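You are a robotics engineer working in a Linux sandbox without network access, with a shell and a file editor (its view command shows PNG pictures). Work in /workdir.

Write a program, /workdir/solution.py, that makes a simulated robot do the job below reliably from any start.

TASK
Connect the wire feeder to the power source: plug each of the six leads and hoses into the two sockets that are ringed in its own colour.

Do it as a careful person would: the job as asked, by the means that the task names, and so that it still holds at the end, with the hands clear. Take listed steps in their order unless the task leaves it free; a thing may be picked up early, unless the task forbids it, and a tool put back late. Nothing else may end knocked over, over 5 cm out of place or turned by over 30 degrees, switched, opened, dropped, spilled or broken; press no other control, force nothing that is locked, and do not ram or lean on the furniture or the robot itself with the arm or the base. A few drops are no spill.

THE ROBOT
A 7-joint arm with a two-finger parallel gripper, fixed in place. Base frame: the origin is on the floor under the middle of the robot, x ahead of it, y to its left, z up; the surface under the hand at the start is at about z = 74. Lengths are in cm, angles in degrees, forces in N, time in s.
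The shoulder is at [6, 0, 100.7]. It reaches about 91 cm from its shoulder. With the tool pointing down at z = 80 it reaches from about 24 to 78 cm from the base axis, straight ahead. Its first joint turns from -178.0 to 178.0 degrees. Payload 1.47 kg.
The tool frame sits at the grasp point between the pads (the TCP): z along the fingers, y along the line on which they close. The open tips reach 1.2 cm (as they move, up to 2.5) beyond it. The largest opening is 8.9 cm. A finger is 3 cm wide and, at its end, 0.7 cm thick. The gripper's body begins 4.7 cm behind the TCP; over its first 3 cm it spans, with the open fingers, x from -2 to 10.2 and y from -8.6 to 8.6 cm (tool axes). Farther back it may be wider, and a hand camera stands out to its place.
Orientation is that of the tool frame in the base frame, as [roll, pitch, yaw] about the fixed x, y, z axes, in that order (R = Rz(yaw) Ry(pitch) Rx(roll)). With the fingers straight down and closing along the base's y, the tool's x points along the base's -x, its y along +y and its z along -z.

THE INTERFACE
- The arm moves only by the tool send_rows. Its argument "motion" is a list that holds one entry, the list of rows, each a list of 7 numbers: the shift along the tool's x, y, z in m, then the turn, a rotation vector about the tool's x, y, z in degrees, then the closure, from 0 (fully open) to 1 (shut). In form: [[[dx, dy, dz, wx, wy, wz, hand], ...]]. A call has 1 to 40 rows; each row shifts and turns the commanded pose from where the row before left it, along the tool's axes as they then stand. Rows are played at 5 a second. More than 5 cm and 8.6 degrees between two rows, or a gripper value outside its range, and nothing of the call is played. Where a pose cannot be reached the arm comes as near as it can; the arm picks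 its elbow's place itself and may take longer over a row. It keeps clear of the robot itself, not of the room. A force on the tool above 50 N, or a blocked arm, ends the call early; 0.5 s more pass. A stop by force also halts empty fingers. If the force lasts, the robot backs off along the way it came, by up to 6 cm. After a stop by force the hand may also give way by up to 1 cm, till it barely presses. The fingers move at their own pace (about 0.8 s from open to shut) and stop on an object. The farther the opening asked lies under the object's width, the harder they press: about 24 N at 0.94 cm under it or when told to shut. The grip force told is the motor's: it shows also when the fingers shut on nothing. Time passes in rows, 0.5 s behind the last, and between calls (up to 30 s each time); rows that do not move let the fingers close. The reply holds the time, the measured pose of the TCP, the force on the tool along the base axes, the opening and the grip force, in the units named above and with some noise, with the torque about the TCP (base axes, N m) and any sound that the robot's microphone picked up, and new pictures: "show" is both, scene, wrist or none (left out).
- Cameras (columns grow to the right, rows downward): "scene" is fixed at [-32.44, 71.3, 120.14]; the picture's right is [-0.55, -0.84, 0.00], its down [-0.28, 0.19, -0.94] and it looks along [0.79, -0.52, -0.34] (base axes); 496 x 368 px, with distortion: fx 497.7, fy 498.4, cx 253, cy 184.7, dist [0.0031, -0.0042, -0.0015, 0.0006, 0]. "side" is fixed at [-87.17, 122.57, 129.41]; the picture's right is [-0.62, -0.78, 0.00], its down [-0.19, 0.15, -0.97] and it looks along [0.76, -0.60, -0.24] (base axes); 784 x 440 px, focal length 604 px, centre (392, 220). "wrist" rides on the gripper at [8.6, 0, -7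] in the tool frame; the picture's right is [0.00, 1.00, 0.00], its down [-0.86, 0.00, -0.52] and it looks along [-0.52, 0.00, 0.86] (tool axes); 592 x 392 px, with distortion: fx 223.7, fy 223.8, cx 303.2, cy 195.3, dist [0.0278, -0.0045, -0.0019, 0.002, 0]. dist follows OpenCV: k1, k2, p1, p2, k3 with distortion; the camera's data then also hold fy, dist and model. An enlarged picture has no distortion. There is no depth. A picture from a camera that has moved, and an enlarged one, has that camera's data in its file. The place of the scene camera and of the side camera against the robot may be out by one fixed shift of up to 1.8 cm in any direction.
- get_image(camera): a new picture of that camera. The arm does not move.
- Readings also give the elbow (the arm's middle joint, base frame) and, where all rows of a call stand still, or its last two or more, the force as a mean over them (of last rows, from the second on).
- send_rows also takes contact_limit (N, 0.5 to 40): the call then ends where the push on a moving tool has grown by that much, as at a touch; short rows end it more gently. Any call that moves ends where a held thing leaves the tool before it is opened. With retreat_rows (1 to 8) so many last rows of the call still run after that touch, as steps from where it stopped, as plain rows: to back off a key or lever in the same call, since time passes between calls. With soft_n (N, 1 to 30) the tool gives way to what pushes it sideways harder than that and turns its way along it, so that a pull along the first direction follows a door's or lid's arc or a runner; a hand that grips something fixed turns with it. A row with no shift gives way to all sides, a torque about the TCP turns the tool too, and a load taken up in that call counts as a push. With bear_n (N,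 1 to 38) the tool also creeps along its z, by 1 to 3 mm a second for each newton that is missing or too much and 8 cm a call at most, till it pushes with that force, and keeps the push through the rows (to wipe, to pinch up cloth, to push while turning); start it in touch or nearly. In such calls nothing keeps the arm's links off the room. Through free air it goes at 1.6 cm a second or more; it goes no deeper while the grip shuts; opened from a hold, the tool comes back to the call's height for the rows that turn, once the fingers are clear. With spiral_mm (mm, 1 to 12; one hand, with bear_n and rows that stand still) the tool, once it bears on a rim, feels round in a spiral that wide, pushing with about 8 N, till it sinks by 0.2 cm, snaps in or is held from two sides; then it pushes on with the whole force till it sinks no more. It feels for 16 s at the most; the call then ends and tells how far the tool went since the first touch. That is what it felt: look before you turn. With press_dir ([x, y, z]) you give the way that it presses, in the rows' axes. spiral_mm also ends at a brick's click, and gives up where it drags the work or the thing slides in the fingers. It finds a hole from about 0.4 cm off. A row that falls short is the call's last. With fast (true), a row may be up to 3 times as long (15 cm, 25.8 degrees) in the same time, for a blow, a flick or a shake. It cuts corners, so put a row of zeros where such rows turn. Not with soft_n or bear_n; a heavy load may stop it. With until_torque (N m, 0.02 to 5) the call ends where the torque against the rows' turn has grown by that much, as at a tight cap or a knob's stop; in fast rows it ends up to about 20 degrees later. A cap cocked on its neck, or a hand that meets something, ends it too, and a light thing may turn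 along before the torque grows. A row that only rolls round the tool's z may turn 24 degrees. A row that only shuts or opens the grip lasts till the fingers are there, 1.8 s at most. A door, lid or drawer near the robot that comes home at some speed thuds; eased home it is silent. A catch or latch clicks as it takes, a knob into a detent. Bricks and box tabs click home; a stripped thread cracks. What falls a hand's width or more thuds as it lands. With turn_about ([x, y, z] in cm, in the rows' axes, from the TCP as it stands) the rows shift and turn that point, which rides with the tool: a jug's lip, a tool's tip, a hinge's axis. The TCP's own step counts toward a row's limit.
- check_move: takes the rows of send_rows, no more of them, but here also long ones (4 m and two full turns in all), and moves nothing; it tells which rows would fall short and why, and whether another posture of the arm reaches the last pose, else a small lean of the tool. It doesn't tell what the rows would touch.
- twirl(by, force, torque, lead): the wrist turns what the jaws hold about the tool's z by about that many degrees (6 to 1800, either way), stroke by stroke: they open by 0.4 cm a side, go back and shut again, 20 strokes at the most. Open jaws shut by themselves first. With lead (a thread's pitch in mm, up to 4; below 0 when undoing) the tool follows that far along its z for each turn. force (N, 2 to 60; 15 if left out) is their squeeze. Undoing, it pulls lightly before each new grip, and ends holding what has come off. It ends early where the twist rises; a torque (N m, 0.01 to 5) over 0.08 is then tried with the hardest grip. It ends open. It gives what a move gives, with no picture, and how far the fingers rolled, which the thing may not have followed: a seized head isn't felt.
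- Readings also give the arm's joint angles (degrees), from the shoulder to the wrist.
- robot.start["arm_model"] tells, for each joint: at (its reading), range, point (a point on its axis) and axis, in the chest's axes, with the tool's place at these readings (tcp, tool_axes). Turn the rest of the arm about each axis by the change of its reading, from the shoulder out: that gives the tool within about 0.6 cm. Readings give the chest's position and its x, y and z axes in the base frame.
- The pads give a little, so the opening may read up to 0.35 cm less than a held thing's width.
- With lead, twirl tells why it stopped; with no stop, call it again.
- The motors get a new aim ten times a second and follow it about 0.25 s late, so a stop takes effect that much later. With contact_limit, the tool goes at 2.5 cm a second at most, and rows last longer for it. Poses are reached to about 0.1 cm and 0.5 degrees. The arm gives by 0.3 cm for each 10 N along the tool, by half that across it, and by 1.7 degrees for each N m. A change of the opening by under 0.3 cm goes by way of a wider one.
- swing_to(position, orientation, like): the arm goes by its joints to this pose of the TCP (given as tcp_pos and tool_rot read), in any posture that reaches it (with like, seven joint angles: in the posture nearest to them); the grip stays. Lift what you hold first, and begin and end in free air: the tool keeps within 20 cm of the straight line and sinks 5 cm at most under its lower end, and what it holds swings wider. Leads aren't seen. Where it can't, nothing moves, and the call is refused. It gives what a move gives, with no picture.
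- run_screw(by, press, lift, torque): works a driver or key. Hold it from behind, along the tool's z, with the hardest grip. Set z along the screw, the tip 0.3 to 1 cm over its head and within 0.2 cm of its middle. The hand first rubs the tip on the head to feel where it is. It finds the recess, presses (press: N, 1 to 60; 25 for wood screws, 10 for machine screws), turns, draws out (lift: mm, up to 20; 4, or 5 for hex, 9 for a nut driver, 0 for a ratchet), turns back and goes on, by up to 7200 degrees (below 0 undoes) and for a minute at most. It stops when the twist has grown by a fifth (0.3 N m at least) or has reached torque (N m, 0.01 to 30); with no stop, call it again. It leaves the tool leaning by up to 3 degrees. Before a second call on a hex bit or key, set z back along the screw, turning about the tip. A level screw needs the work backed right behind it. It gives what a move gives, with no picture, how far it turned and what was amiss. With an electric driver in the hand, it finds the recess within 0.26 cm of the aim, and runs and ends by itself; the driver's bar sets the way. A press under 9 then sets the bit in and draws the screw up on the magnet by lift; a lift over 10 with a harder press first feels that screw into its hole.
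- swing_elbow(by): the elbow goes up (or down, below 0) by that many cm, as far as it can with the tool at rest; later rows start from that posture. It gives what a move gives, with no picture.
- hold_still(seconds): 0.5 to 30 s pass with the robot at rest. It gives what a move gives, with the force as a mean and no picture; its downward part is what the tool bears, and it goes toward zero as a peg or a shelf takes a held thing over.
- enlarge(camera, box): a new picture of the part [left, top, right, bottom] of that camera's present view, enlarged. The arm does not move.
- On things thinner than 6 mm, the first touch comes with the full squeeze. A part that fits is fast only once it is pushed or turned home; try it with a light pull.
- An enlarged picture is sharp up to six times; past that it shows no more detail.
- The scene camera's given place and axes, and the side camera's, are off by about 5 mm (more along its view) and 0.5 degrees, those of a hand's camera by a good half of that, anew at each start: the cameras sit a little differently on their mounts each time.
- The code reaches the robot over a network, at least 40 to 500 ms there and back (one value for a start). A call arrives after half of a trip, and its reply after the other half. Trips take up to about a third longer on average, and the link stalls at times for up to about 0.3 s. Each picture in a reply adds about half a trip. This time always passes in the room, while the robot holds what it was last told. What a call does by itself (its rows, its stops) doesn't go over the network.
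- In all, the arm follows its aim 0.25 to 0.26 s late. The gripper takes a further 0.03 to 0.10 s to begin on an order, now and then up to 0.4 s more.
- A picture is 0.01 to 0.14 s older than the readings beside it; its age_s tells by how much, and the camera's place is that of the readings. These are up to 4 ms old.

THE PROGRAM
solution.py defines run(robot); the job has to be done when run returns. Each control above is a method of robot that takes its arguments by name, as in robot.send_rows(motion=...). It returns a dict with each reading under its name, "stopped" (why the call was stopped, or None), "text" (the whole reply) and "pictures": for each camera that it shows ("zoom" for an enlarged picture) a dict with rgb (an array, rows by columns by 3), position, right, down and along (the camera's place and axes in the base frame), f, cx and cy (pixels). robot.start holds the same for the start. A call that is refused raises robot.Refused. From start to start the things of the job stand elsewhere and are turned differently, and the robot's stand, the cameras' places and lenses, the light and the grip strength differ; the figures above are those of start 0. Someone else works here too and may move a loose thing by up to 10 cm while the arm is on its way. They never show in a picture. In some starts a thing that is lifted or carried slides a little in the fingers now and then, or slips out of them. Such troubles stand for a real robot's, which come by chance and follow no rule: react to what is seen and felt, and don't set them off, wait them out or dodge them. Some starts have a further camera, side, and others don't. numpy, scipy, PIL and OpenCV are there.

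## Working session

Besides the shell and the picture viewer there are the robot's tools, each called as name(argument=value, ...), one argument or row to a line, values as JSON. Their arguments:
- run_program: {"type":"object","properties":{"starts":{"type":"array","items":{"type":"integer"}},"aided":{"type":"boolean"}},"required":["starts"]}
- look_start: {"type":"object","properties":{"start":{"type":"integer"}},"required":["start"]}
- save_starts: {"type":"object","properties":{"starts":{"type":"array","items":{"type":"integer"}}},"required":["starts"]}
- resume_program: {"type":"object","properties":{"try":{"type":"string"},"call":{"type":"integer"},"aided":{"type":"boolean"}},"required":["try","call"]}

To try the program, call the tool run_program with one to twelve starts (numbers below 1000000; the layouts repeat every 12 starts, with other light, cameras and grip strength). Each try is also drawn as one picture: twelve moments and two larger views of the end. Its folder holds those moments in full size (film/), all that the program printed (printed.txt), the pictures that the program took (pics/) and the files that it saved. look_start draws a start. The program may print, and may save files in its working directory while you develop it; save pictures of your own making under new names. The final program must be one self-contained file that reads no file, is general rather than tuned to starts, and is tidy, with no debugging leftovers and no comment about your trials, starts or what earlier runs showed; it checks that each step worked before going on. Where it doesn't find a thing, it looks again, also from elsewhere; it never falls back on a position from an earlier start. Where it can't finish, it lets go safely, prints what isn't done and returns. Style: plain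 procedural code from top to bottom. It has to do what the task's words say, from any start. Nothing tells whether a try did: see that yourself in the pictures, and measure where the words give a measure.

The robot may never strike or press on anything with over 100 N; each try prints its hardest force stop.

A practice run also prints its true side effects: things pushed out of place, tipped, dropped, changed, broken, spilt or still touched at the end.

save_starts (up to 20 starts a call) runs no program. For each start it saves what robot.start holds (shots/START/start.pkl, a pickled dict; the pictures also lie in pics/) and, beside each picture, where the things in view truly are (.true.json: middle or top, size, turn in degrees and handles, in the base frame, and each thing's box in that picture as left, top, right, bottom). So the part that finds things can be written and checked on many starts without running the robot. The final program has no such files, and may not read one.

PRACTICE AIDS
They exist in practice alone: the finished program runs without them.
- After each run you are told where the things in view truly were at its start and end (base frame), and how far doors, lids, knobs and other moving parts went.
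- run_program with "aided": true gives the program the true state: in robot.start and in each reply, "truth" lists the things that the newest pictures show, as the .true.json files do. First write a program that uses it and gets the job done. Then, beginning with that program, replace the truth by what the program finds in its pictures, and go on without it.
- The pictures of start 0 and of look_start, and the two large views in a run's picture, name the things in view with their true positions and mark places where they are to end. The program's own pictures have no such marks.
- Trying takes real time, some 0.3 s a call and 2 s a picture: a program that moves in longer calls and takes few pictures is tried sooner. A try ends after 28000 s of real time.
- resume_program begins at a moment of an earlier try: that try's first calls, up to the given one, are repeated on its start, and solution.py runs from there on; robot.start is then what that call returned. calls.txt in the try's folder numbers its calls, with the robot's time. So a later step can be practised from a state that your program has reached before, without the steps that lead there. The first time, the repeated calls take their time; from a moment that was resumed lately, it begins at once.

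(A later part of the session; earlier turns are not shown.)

View /workdir/v/m.png

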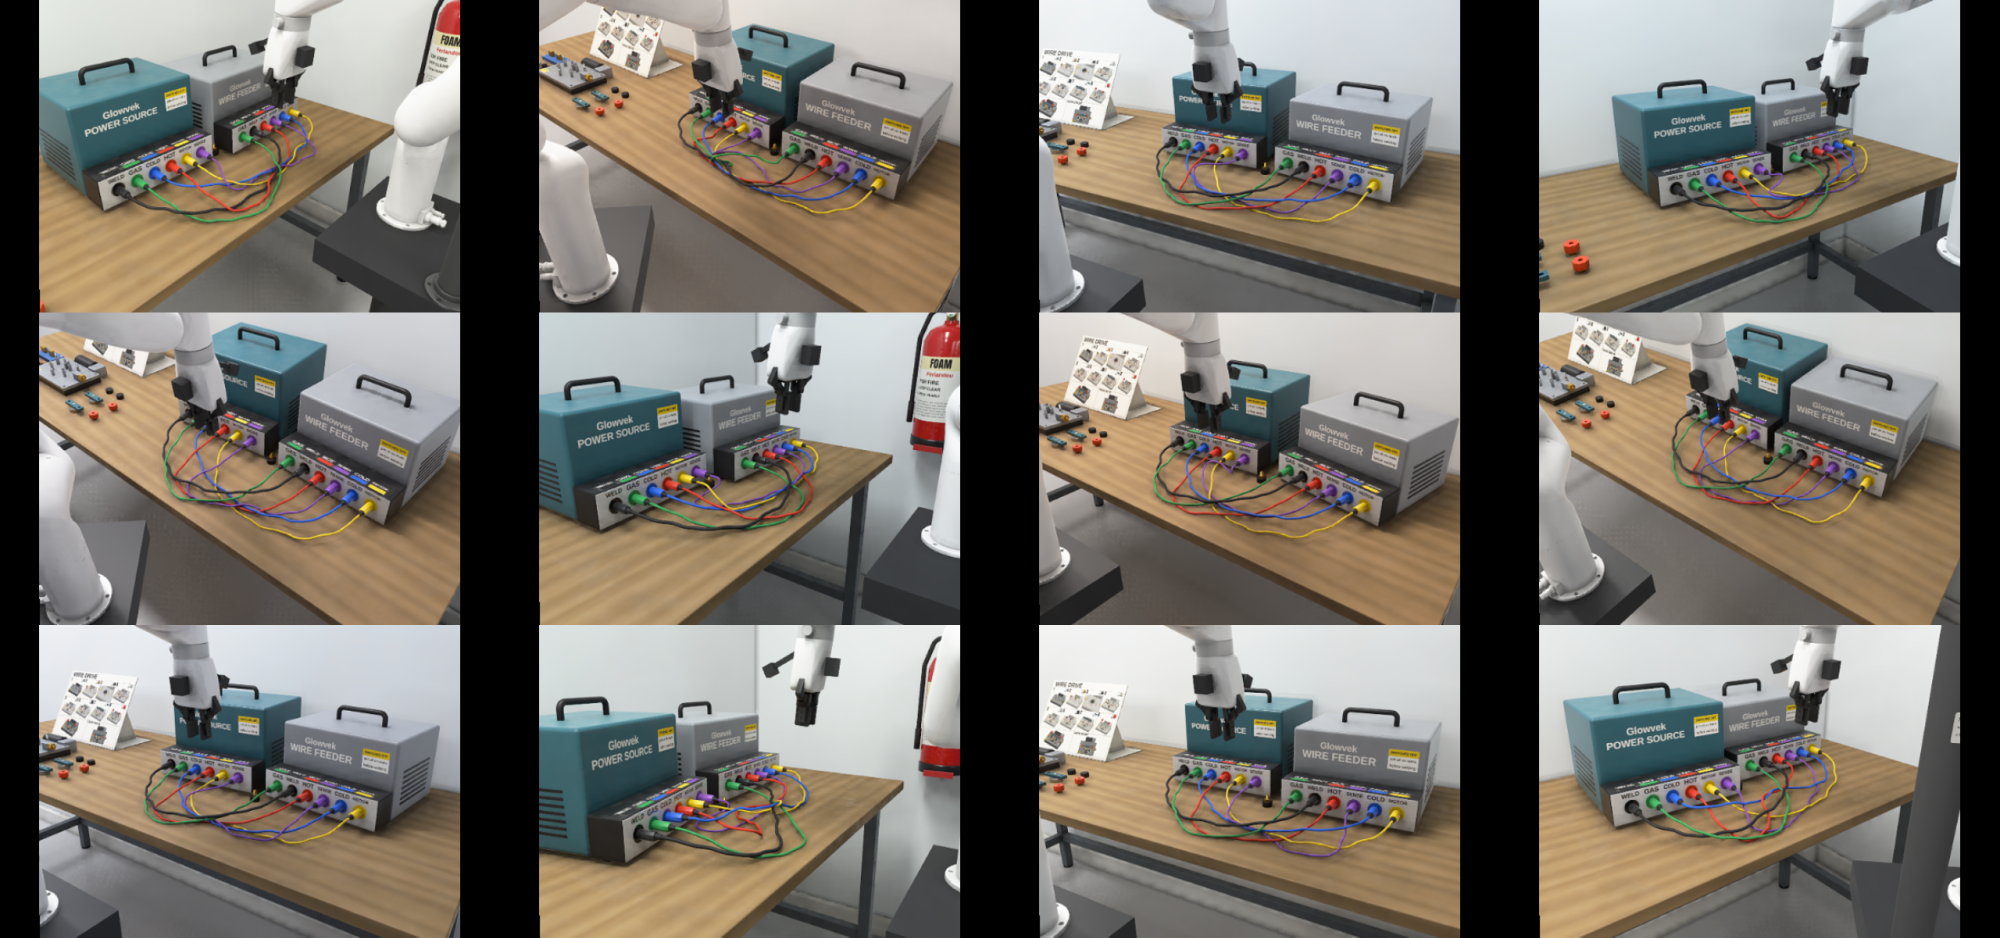

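View /workdir/v/z0.png

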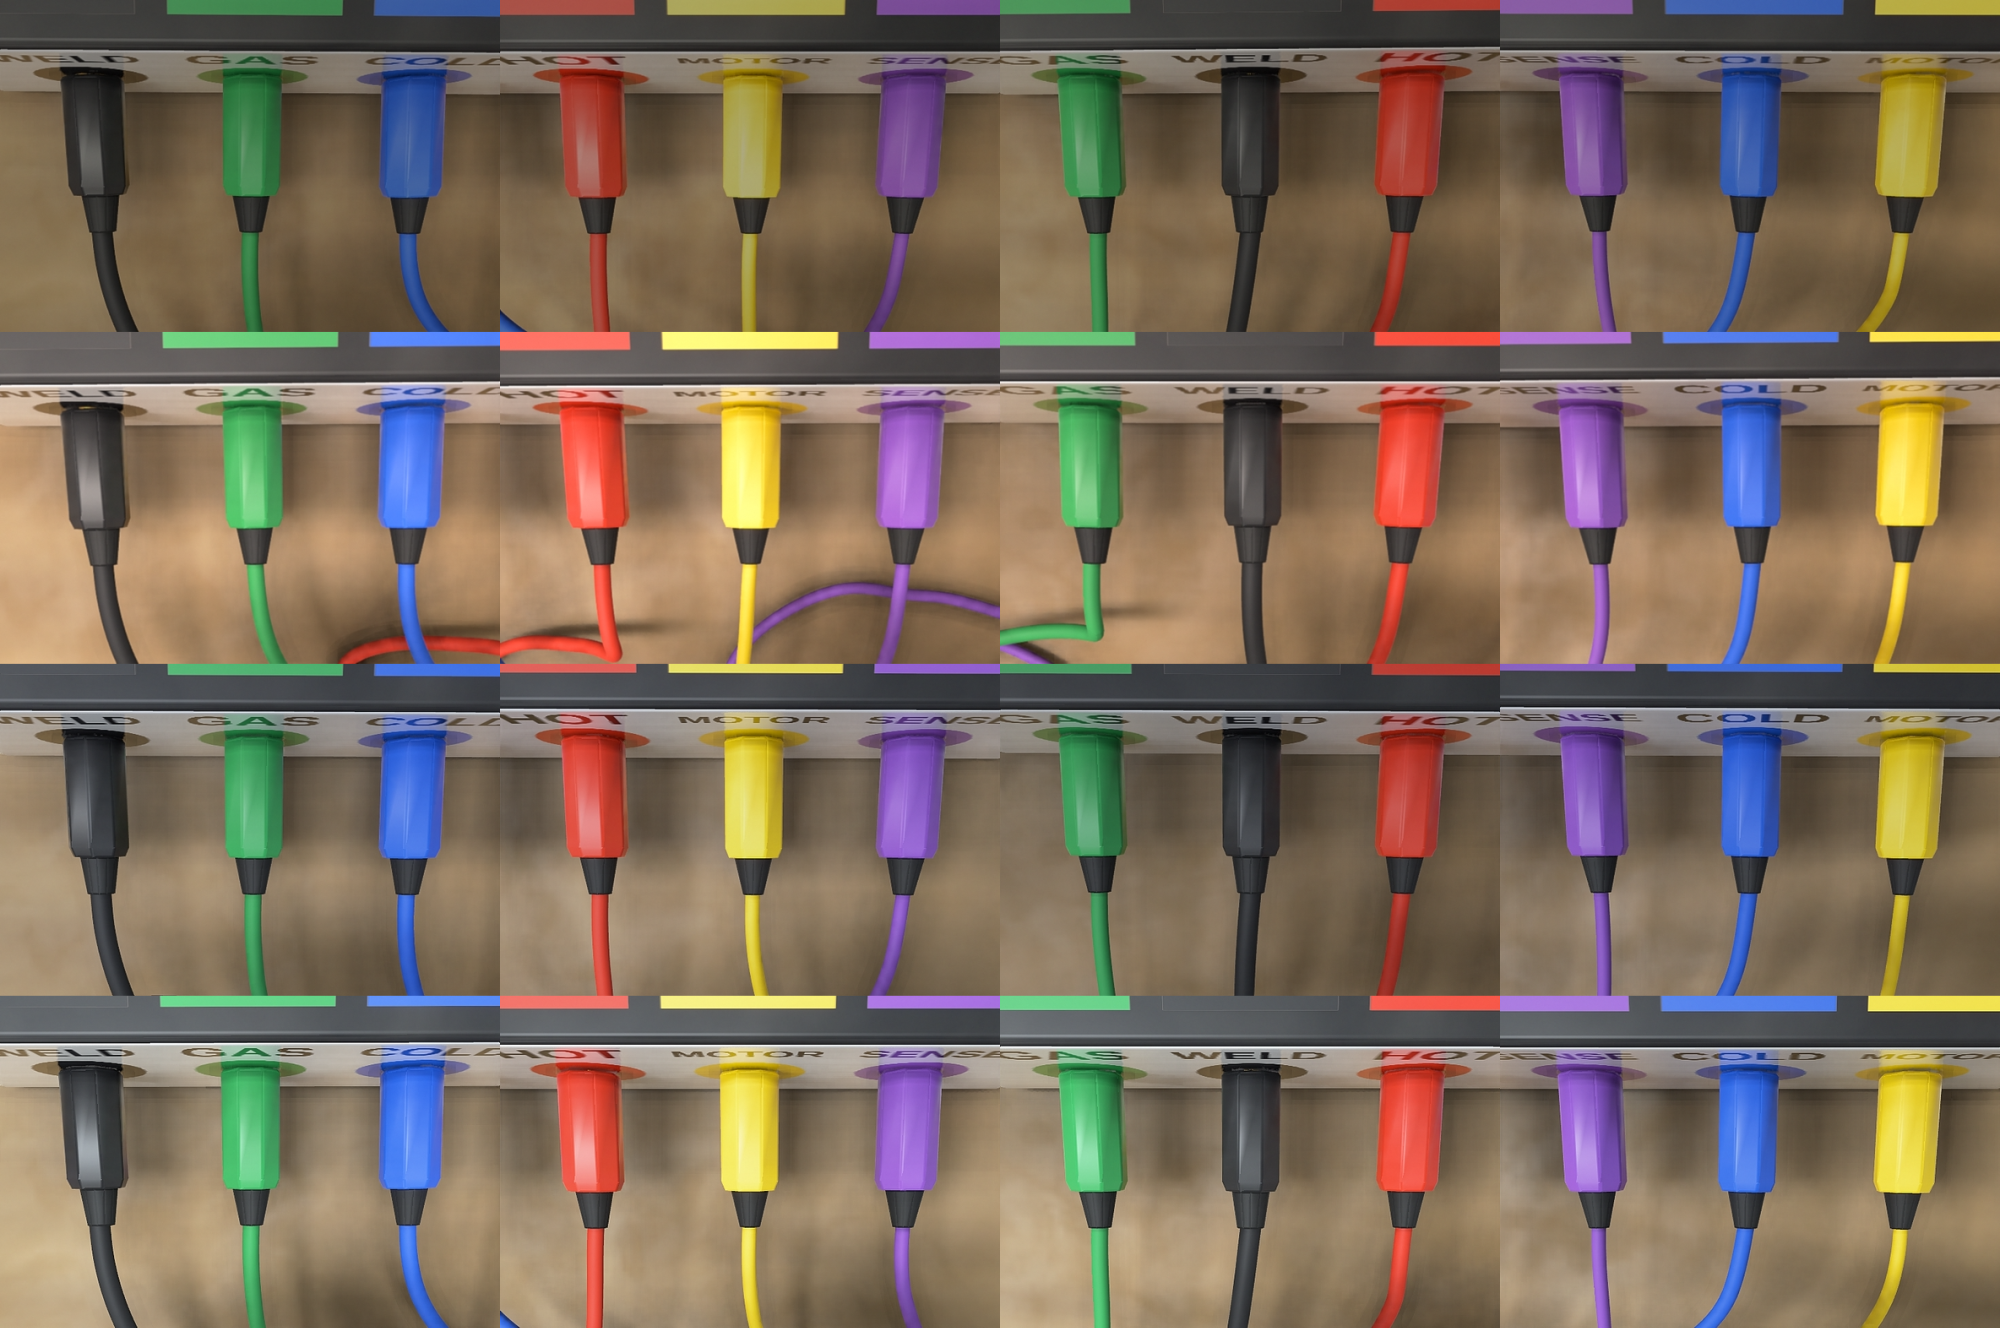

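View /workdir/v/z1.png

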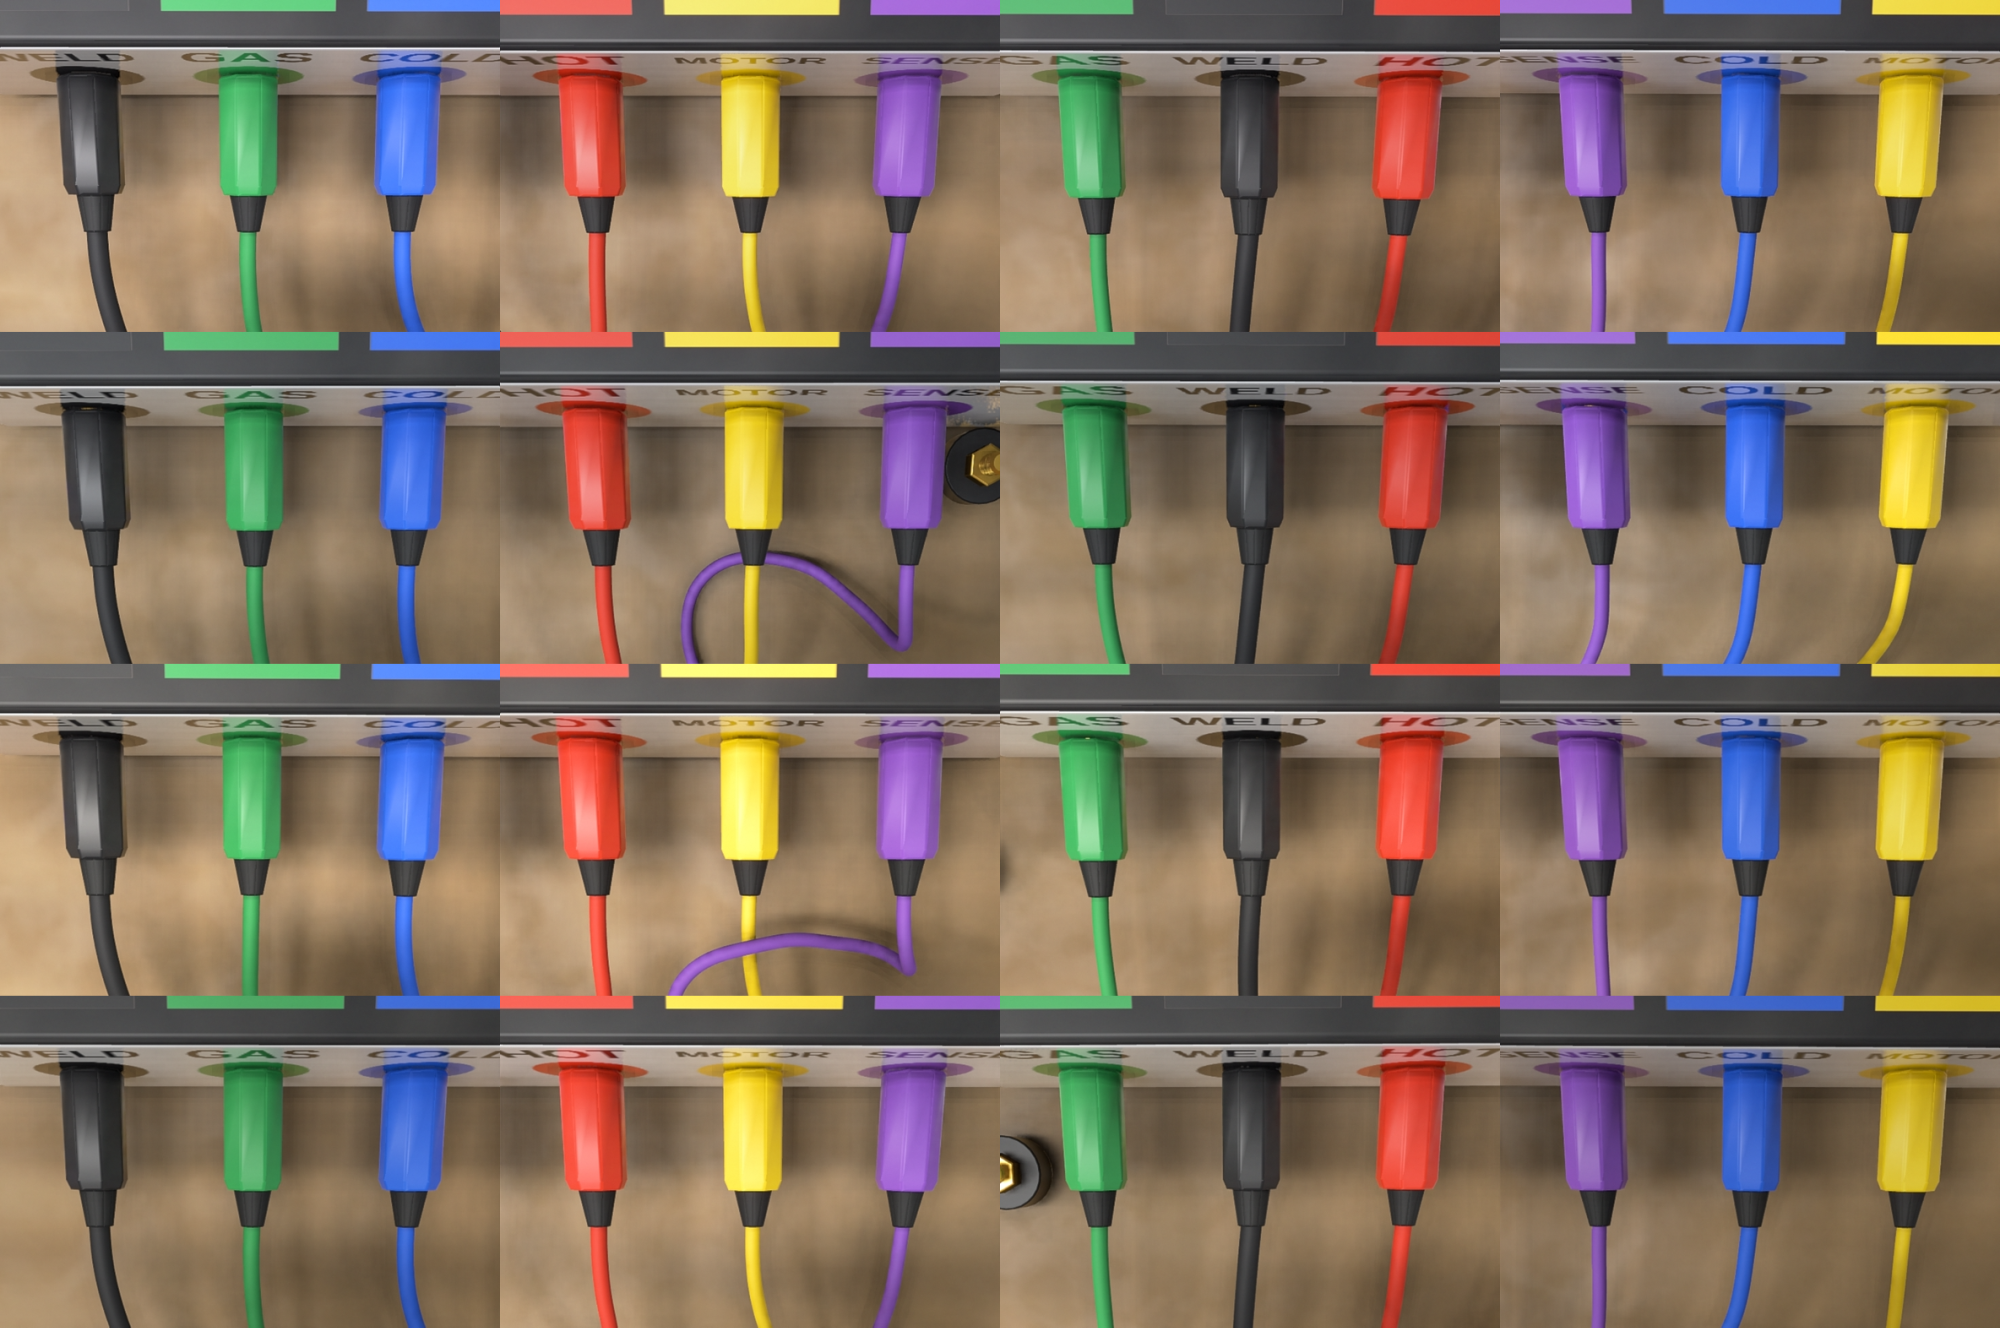

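View /workdir/v/z2.png

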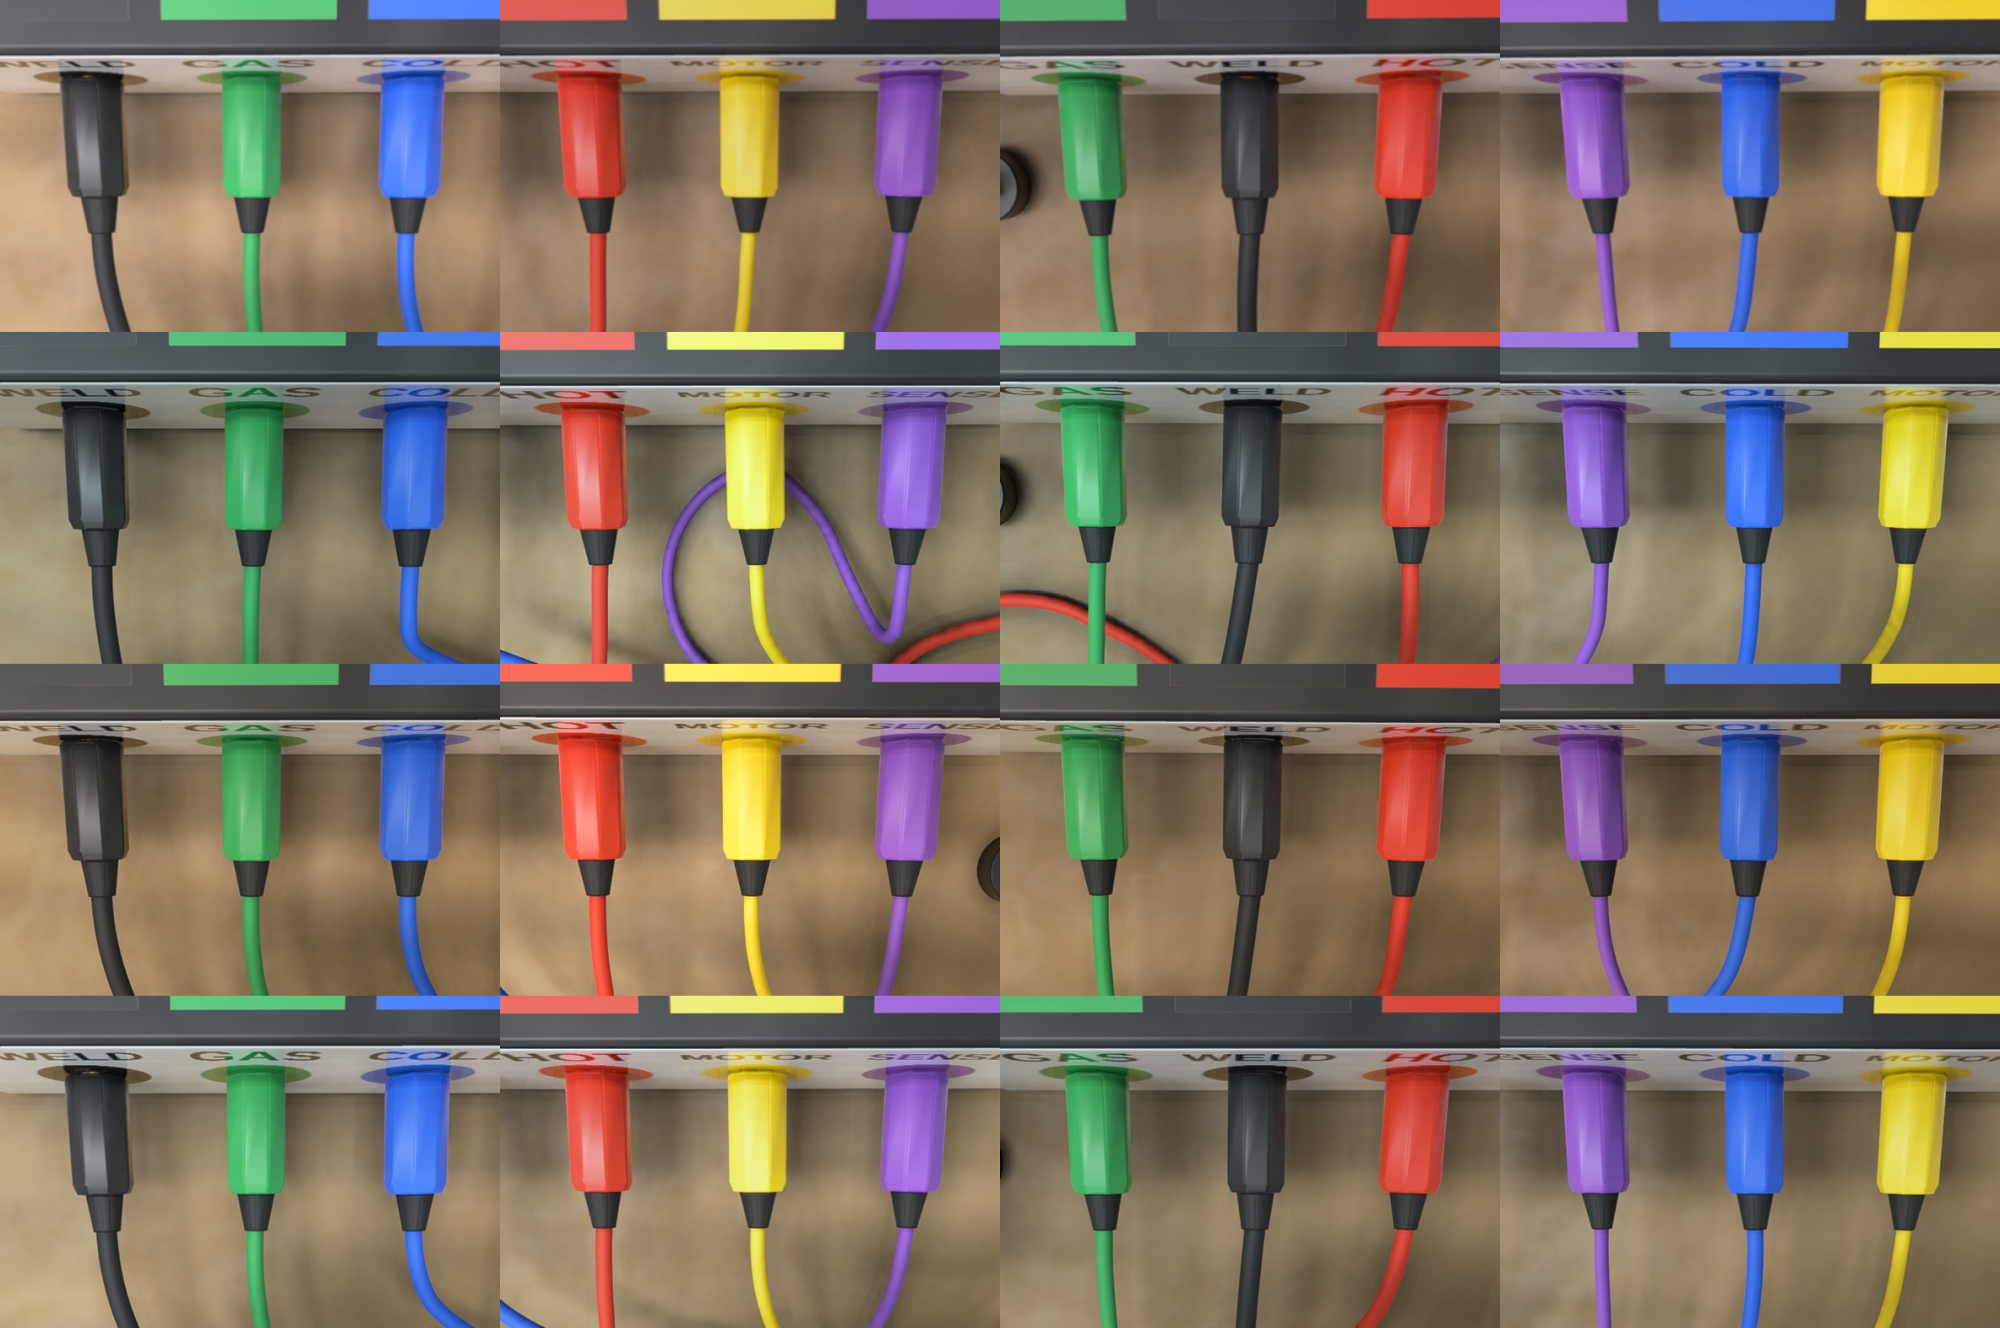

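```bash
cd /workdir && for s in $(seq 300 311); do echo $s $(wc -l < runs/030_start$s/calls.txt) $(wc -c < runs/030_start$s/printed.txt) $(cmp runs/030_start$s/solution.py solution.py && echo same); done; head -c 1500 runs/030_start300/calls.txt; grep -n "^def " solution.py
```

```text
300 288 0 same
301 278 0 same
302 267 0 same
303 287 0 same
304 319 0 same
305 303 0 same
306 281 0 same
307 258 0 same
308 251 0 same
309 249 0 same
310 281 0 same
311 282 0 same
1 4.4 s send_rows
2 5.2 s send_rows
3 8.4 s send_rows
4 9.2 s send_rows
5 13.4 s send_rows
6 14.2 s send_rows
7 21.0 s send_rows
8 21.8 s send_rows
9 28.5 s send_rows
10 29.4 s send_rows
11 36.1 s send_rows
12 37.0 s send_rows
13 45.8 s send_rows
14 46.6 s send_rows
15 48.7 s send_rows
16 49.5 s send_rows
17 51.7 s send_rows
18 52.5 s send_rows
19 54.7 s send_rows
20 55.5 s send_rows
21 57.6 s send_rows
22 58.5 s send_rows
23 62.6 s send_rows
24 63.5 s send_rows
25 65.6 s send_rows
26 67.7 s swing_to
27 70.7 s send_rows
28 71.5 s send_rows
29 73.9 s send_rows
30 74.7 s send_rows
31 81.5 s send_rows
32 82.3 s send_rows
33 84.6 s send_rows
34 85.4 s send_rows
35 88.5 s send_rows
36 89.4 s send_rows
37 103.9 s send_rows
38 107.0 s swing_to
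39 111.2 s send_rows
40 112.0 s send_rows
41 116.1 s send_rows
42 116.2 s enlarge
43 118.9 s send_rows
44 121.2 s send_rows
45 122.3 s send_rows
46 124.5 s send_rows
47 129.6 s send_rows
48 131.2 s send_rows
49 133.1 s send_rows
50 134.2 s send_rows
51 138.4 s send_rows
52 146.6 s send_rows
53 147.4 s send_rows
54 155.4 s send_rows
55 155.7 s enlarge
56 159.9 s send_rows
57 162.3 s send_rows
58 163.3 s send_rows
59 167.5 s send_rows
60 171.5 s send_rows
61 174.4 s send_rows
62 174.5 s enlarge
63 177.6 s send_rows
64 181.1 s send_rows
65 182.3 s send_rows
66 183.6 s send_rows
67 184.4 s send_rows
68 185.4 s send_rows
69 188.1 s send_rows
70 191.2 s send_rows
71 192.0 s send_rows
72 196.1 s send_rows
73 196.2 s enlarge
74 197.9 s send_rows
75 2062:def level(heading):
67:def heading_of(vector):
71:def wrap(angle):
75:def unit_vector(vector):
79:def azimuth(point):
83:def ramp(value, zero, one):
87:def hand_axes(heading, tilt, roll=0.0):
93:def hand_angles(axes):
98:def in_reach(position, axes):
105:def hand_parts(opening):
128:def measured_pose():
132:def poses_through(stops, step=4.0):
149:def play(poses, **options):
173:def carry(poses):
178:def move(*stops, step=4.0, **options):
182:def shift(offset, step=4.0, **options):
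186:def stand(rows=1, **options):
190:def closure_for(opening):
194:def set_opening(opening):
199:def swing(position, angles):
217:def as_view(picture, hand):
227:def remount(view, mount):
234:def look(at=None):
250:def balanced(rgb):
262:def colour_maps(rgb, focal_length):
290:def project(view, points):
302:def rays(view, pixels):
307:def at_height(view, pixels, height):
313:def sample(image, pixels, outside=0.0):
318:def covered_by(view, clouds, margin):
330:def on_unit(unit, depth, left, height):
336:def in_unit(unit, points):
342:def room_from_units(points, seated_plugs=False):
356:def hidden_by_units(view, points):
366:def socket_left(unit, colour):
370:def socket_of(unit, colour):
374:def floor_under(points):
383:def ring_colours(view, unit):
392:def find_rows(view):
423:def best_rows(rows):
432:def ring_middle(view, unit, slot):
466:def measure_units(views):
492:def seated_plug(unit, colour, gap):
498:def loose_things(view):
516:def plan_of(view, around, half_size, height, scale):
531:def find_plugs(view, colours, around, half_size):
564:def find_lead(view, colour):
587:def outline_fit(view, fit, middle, axis, half_length, radius, ends, widths, sides=True):
607:def plug_fit(views, plug, widths):
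616:def refine_plug(views, plug):
632:def plug_outlines(view, plug, spin):
647:def normals_of(outline):
651:def outside_of(outline, pixels):
656:def edges_near(image, outline, reach):
671:def fit_held_plug(view, colour, middle, lean, spin):
700:def seat_gap(view, unit, colour):
714:def room_for_hand(position, axes, opening=3.0):
718:def cleared(position, angles):
730:def way_to(position, angles, step):
747:def shake_free():
758:def travel(position, angles, step=4.0):
772:def arm_is_wound():
778:def reset_posture():
788:def go_above(point, heading, height, tilt=25.0):
799:def rough_rows():
809:def take_units(units):
818:def search_units(rough):
837:def bench_views(depth=-16.0):
847:def panel_view(unit):
855:def find_units(rough):
877:def open_sockets(colour):
881:def setbacks_of(plug, way=None):
886:def still_there(view, plug):
897:def note_plugs(view):
915:def forget(plug):
919:def survey(depth):
926:def lies_free(view, plug):
933:def inspect(plug):
961:def tips_below(tilt):
966:def plan_grip(plug, tilt, roll, opening, turned=False):
978:def grip_has_room(grip):
984:def hemmed_in(plug):
993:def grip_to_insert(plug, opening):
1002:def upright_grip(thing, opening, most_roll):
1012:def misses_near(stretch):
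1017:def grip_on_lead(view, colour, near, within):
1028:def take_hold(grip, widths):
1043:def rise(way):
1050:def let_go(way=UP, opening=2.9):
1055:def holding(least=1.4):
1059:def free_spot(view, colour, near, heading, toward=None):
1086:def put_down(spot, heading, tilt):
1096:def fetch(grip, widths, spot, heading):
1111:def along_plug(lean):
1116:def measure_hold(hold):
1128:def pose_at_socket(unit, hold, gap):
1135:def gap_left(unit, hold):
1139:def line_up(unit, hold):
1150:def push_home(unit, hold):
1156:def feel_home(unit, hold):
1167:def grip_at_socket(unit, colour, gap):
1173:def regrip(unit, hold):
1182:def holds_fast(unit):
1194:def release(unit):
1199:def insert(unit, hold):
1222:def hold_on(plug):
1230:def reseat(unit, colour, gap):
1246:def other_end(plug):
1250:def unit_for(plug):
1260:def nearer_the_edge(plug, other):
1265:def cost_of(plug, cramped):
1286:def connect(plug, wide):
1310:def fetch_by_body(plug, wide):
1324:def fetch_by_lead(plug, wide):
1338:def work_on(noted):
1356:def workable_plugs():
1361:def missing_colours():
1366:def draw_in(colour, views):
1385:def socket_gaps(unit):
1396:def check_sockets():
1414:def look_for_missing(colours, depth):
1425:def connect_all():
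1442:def run(robot):
```

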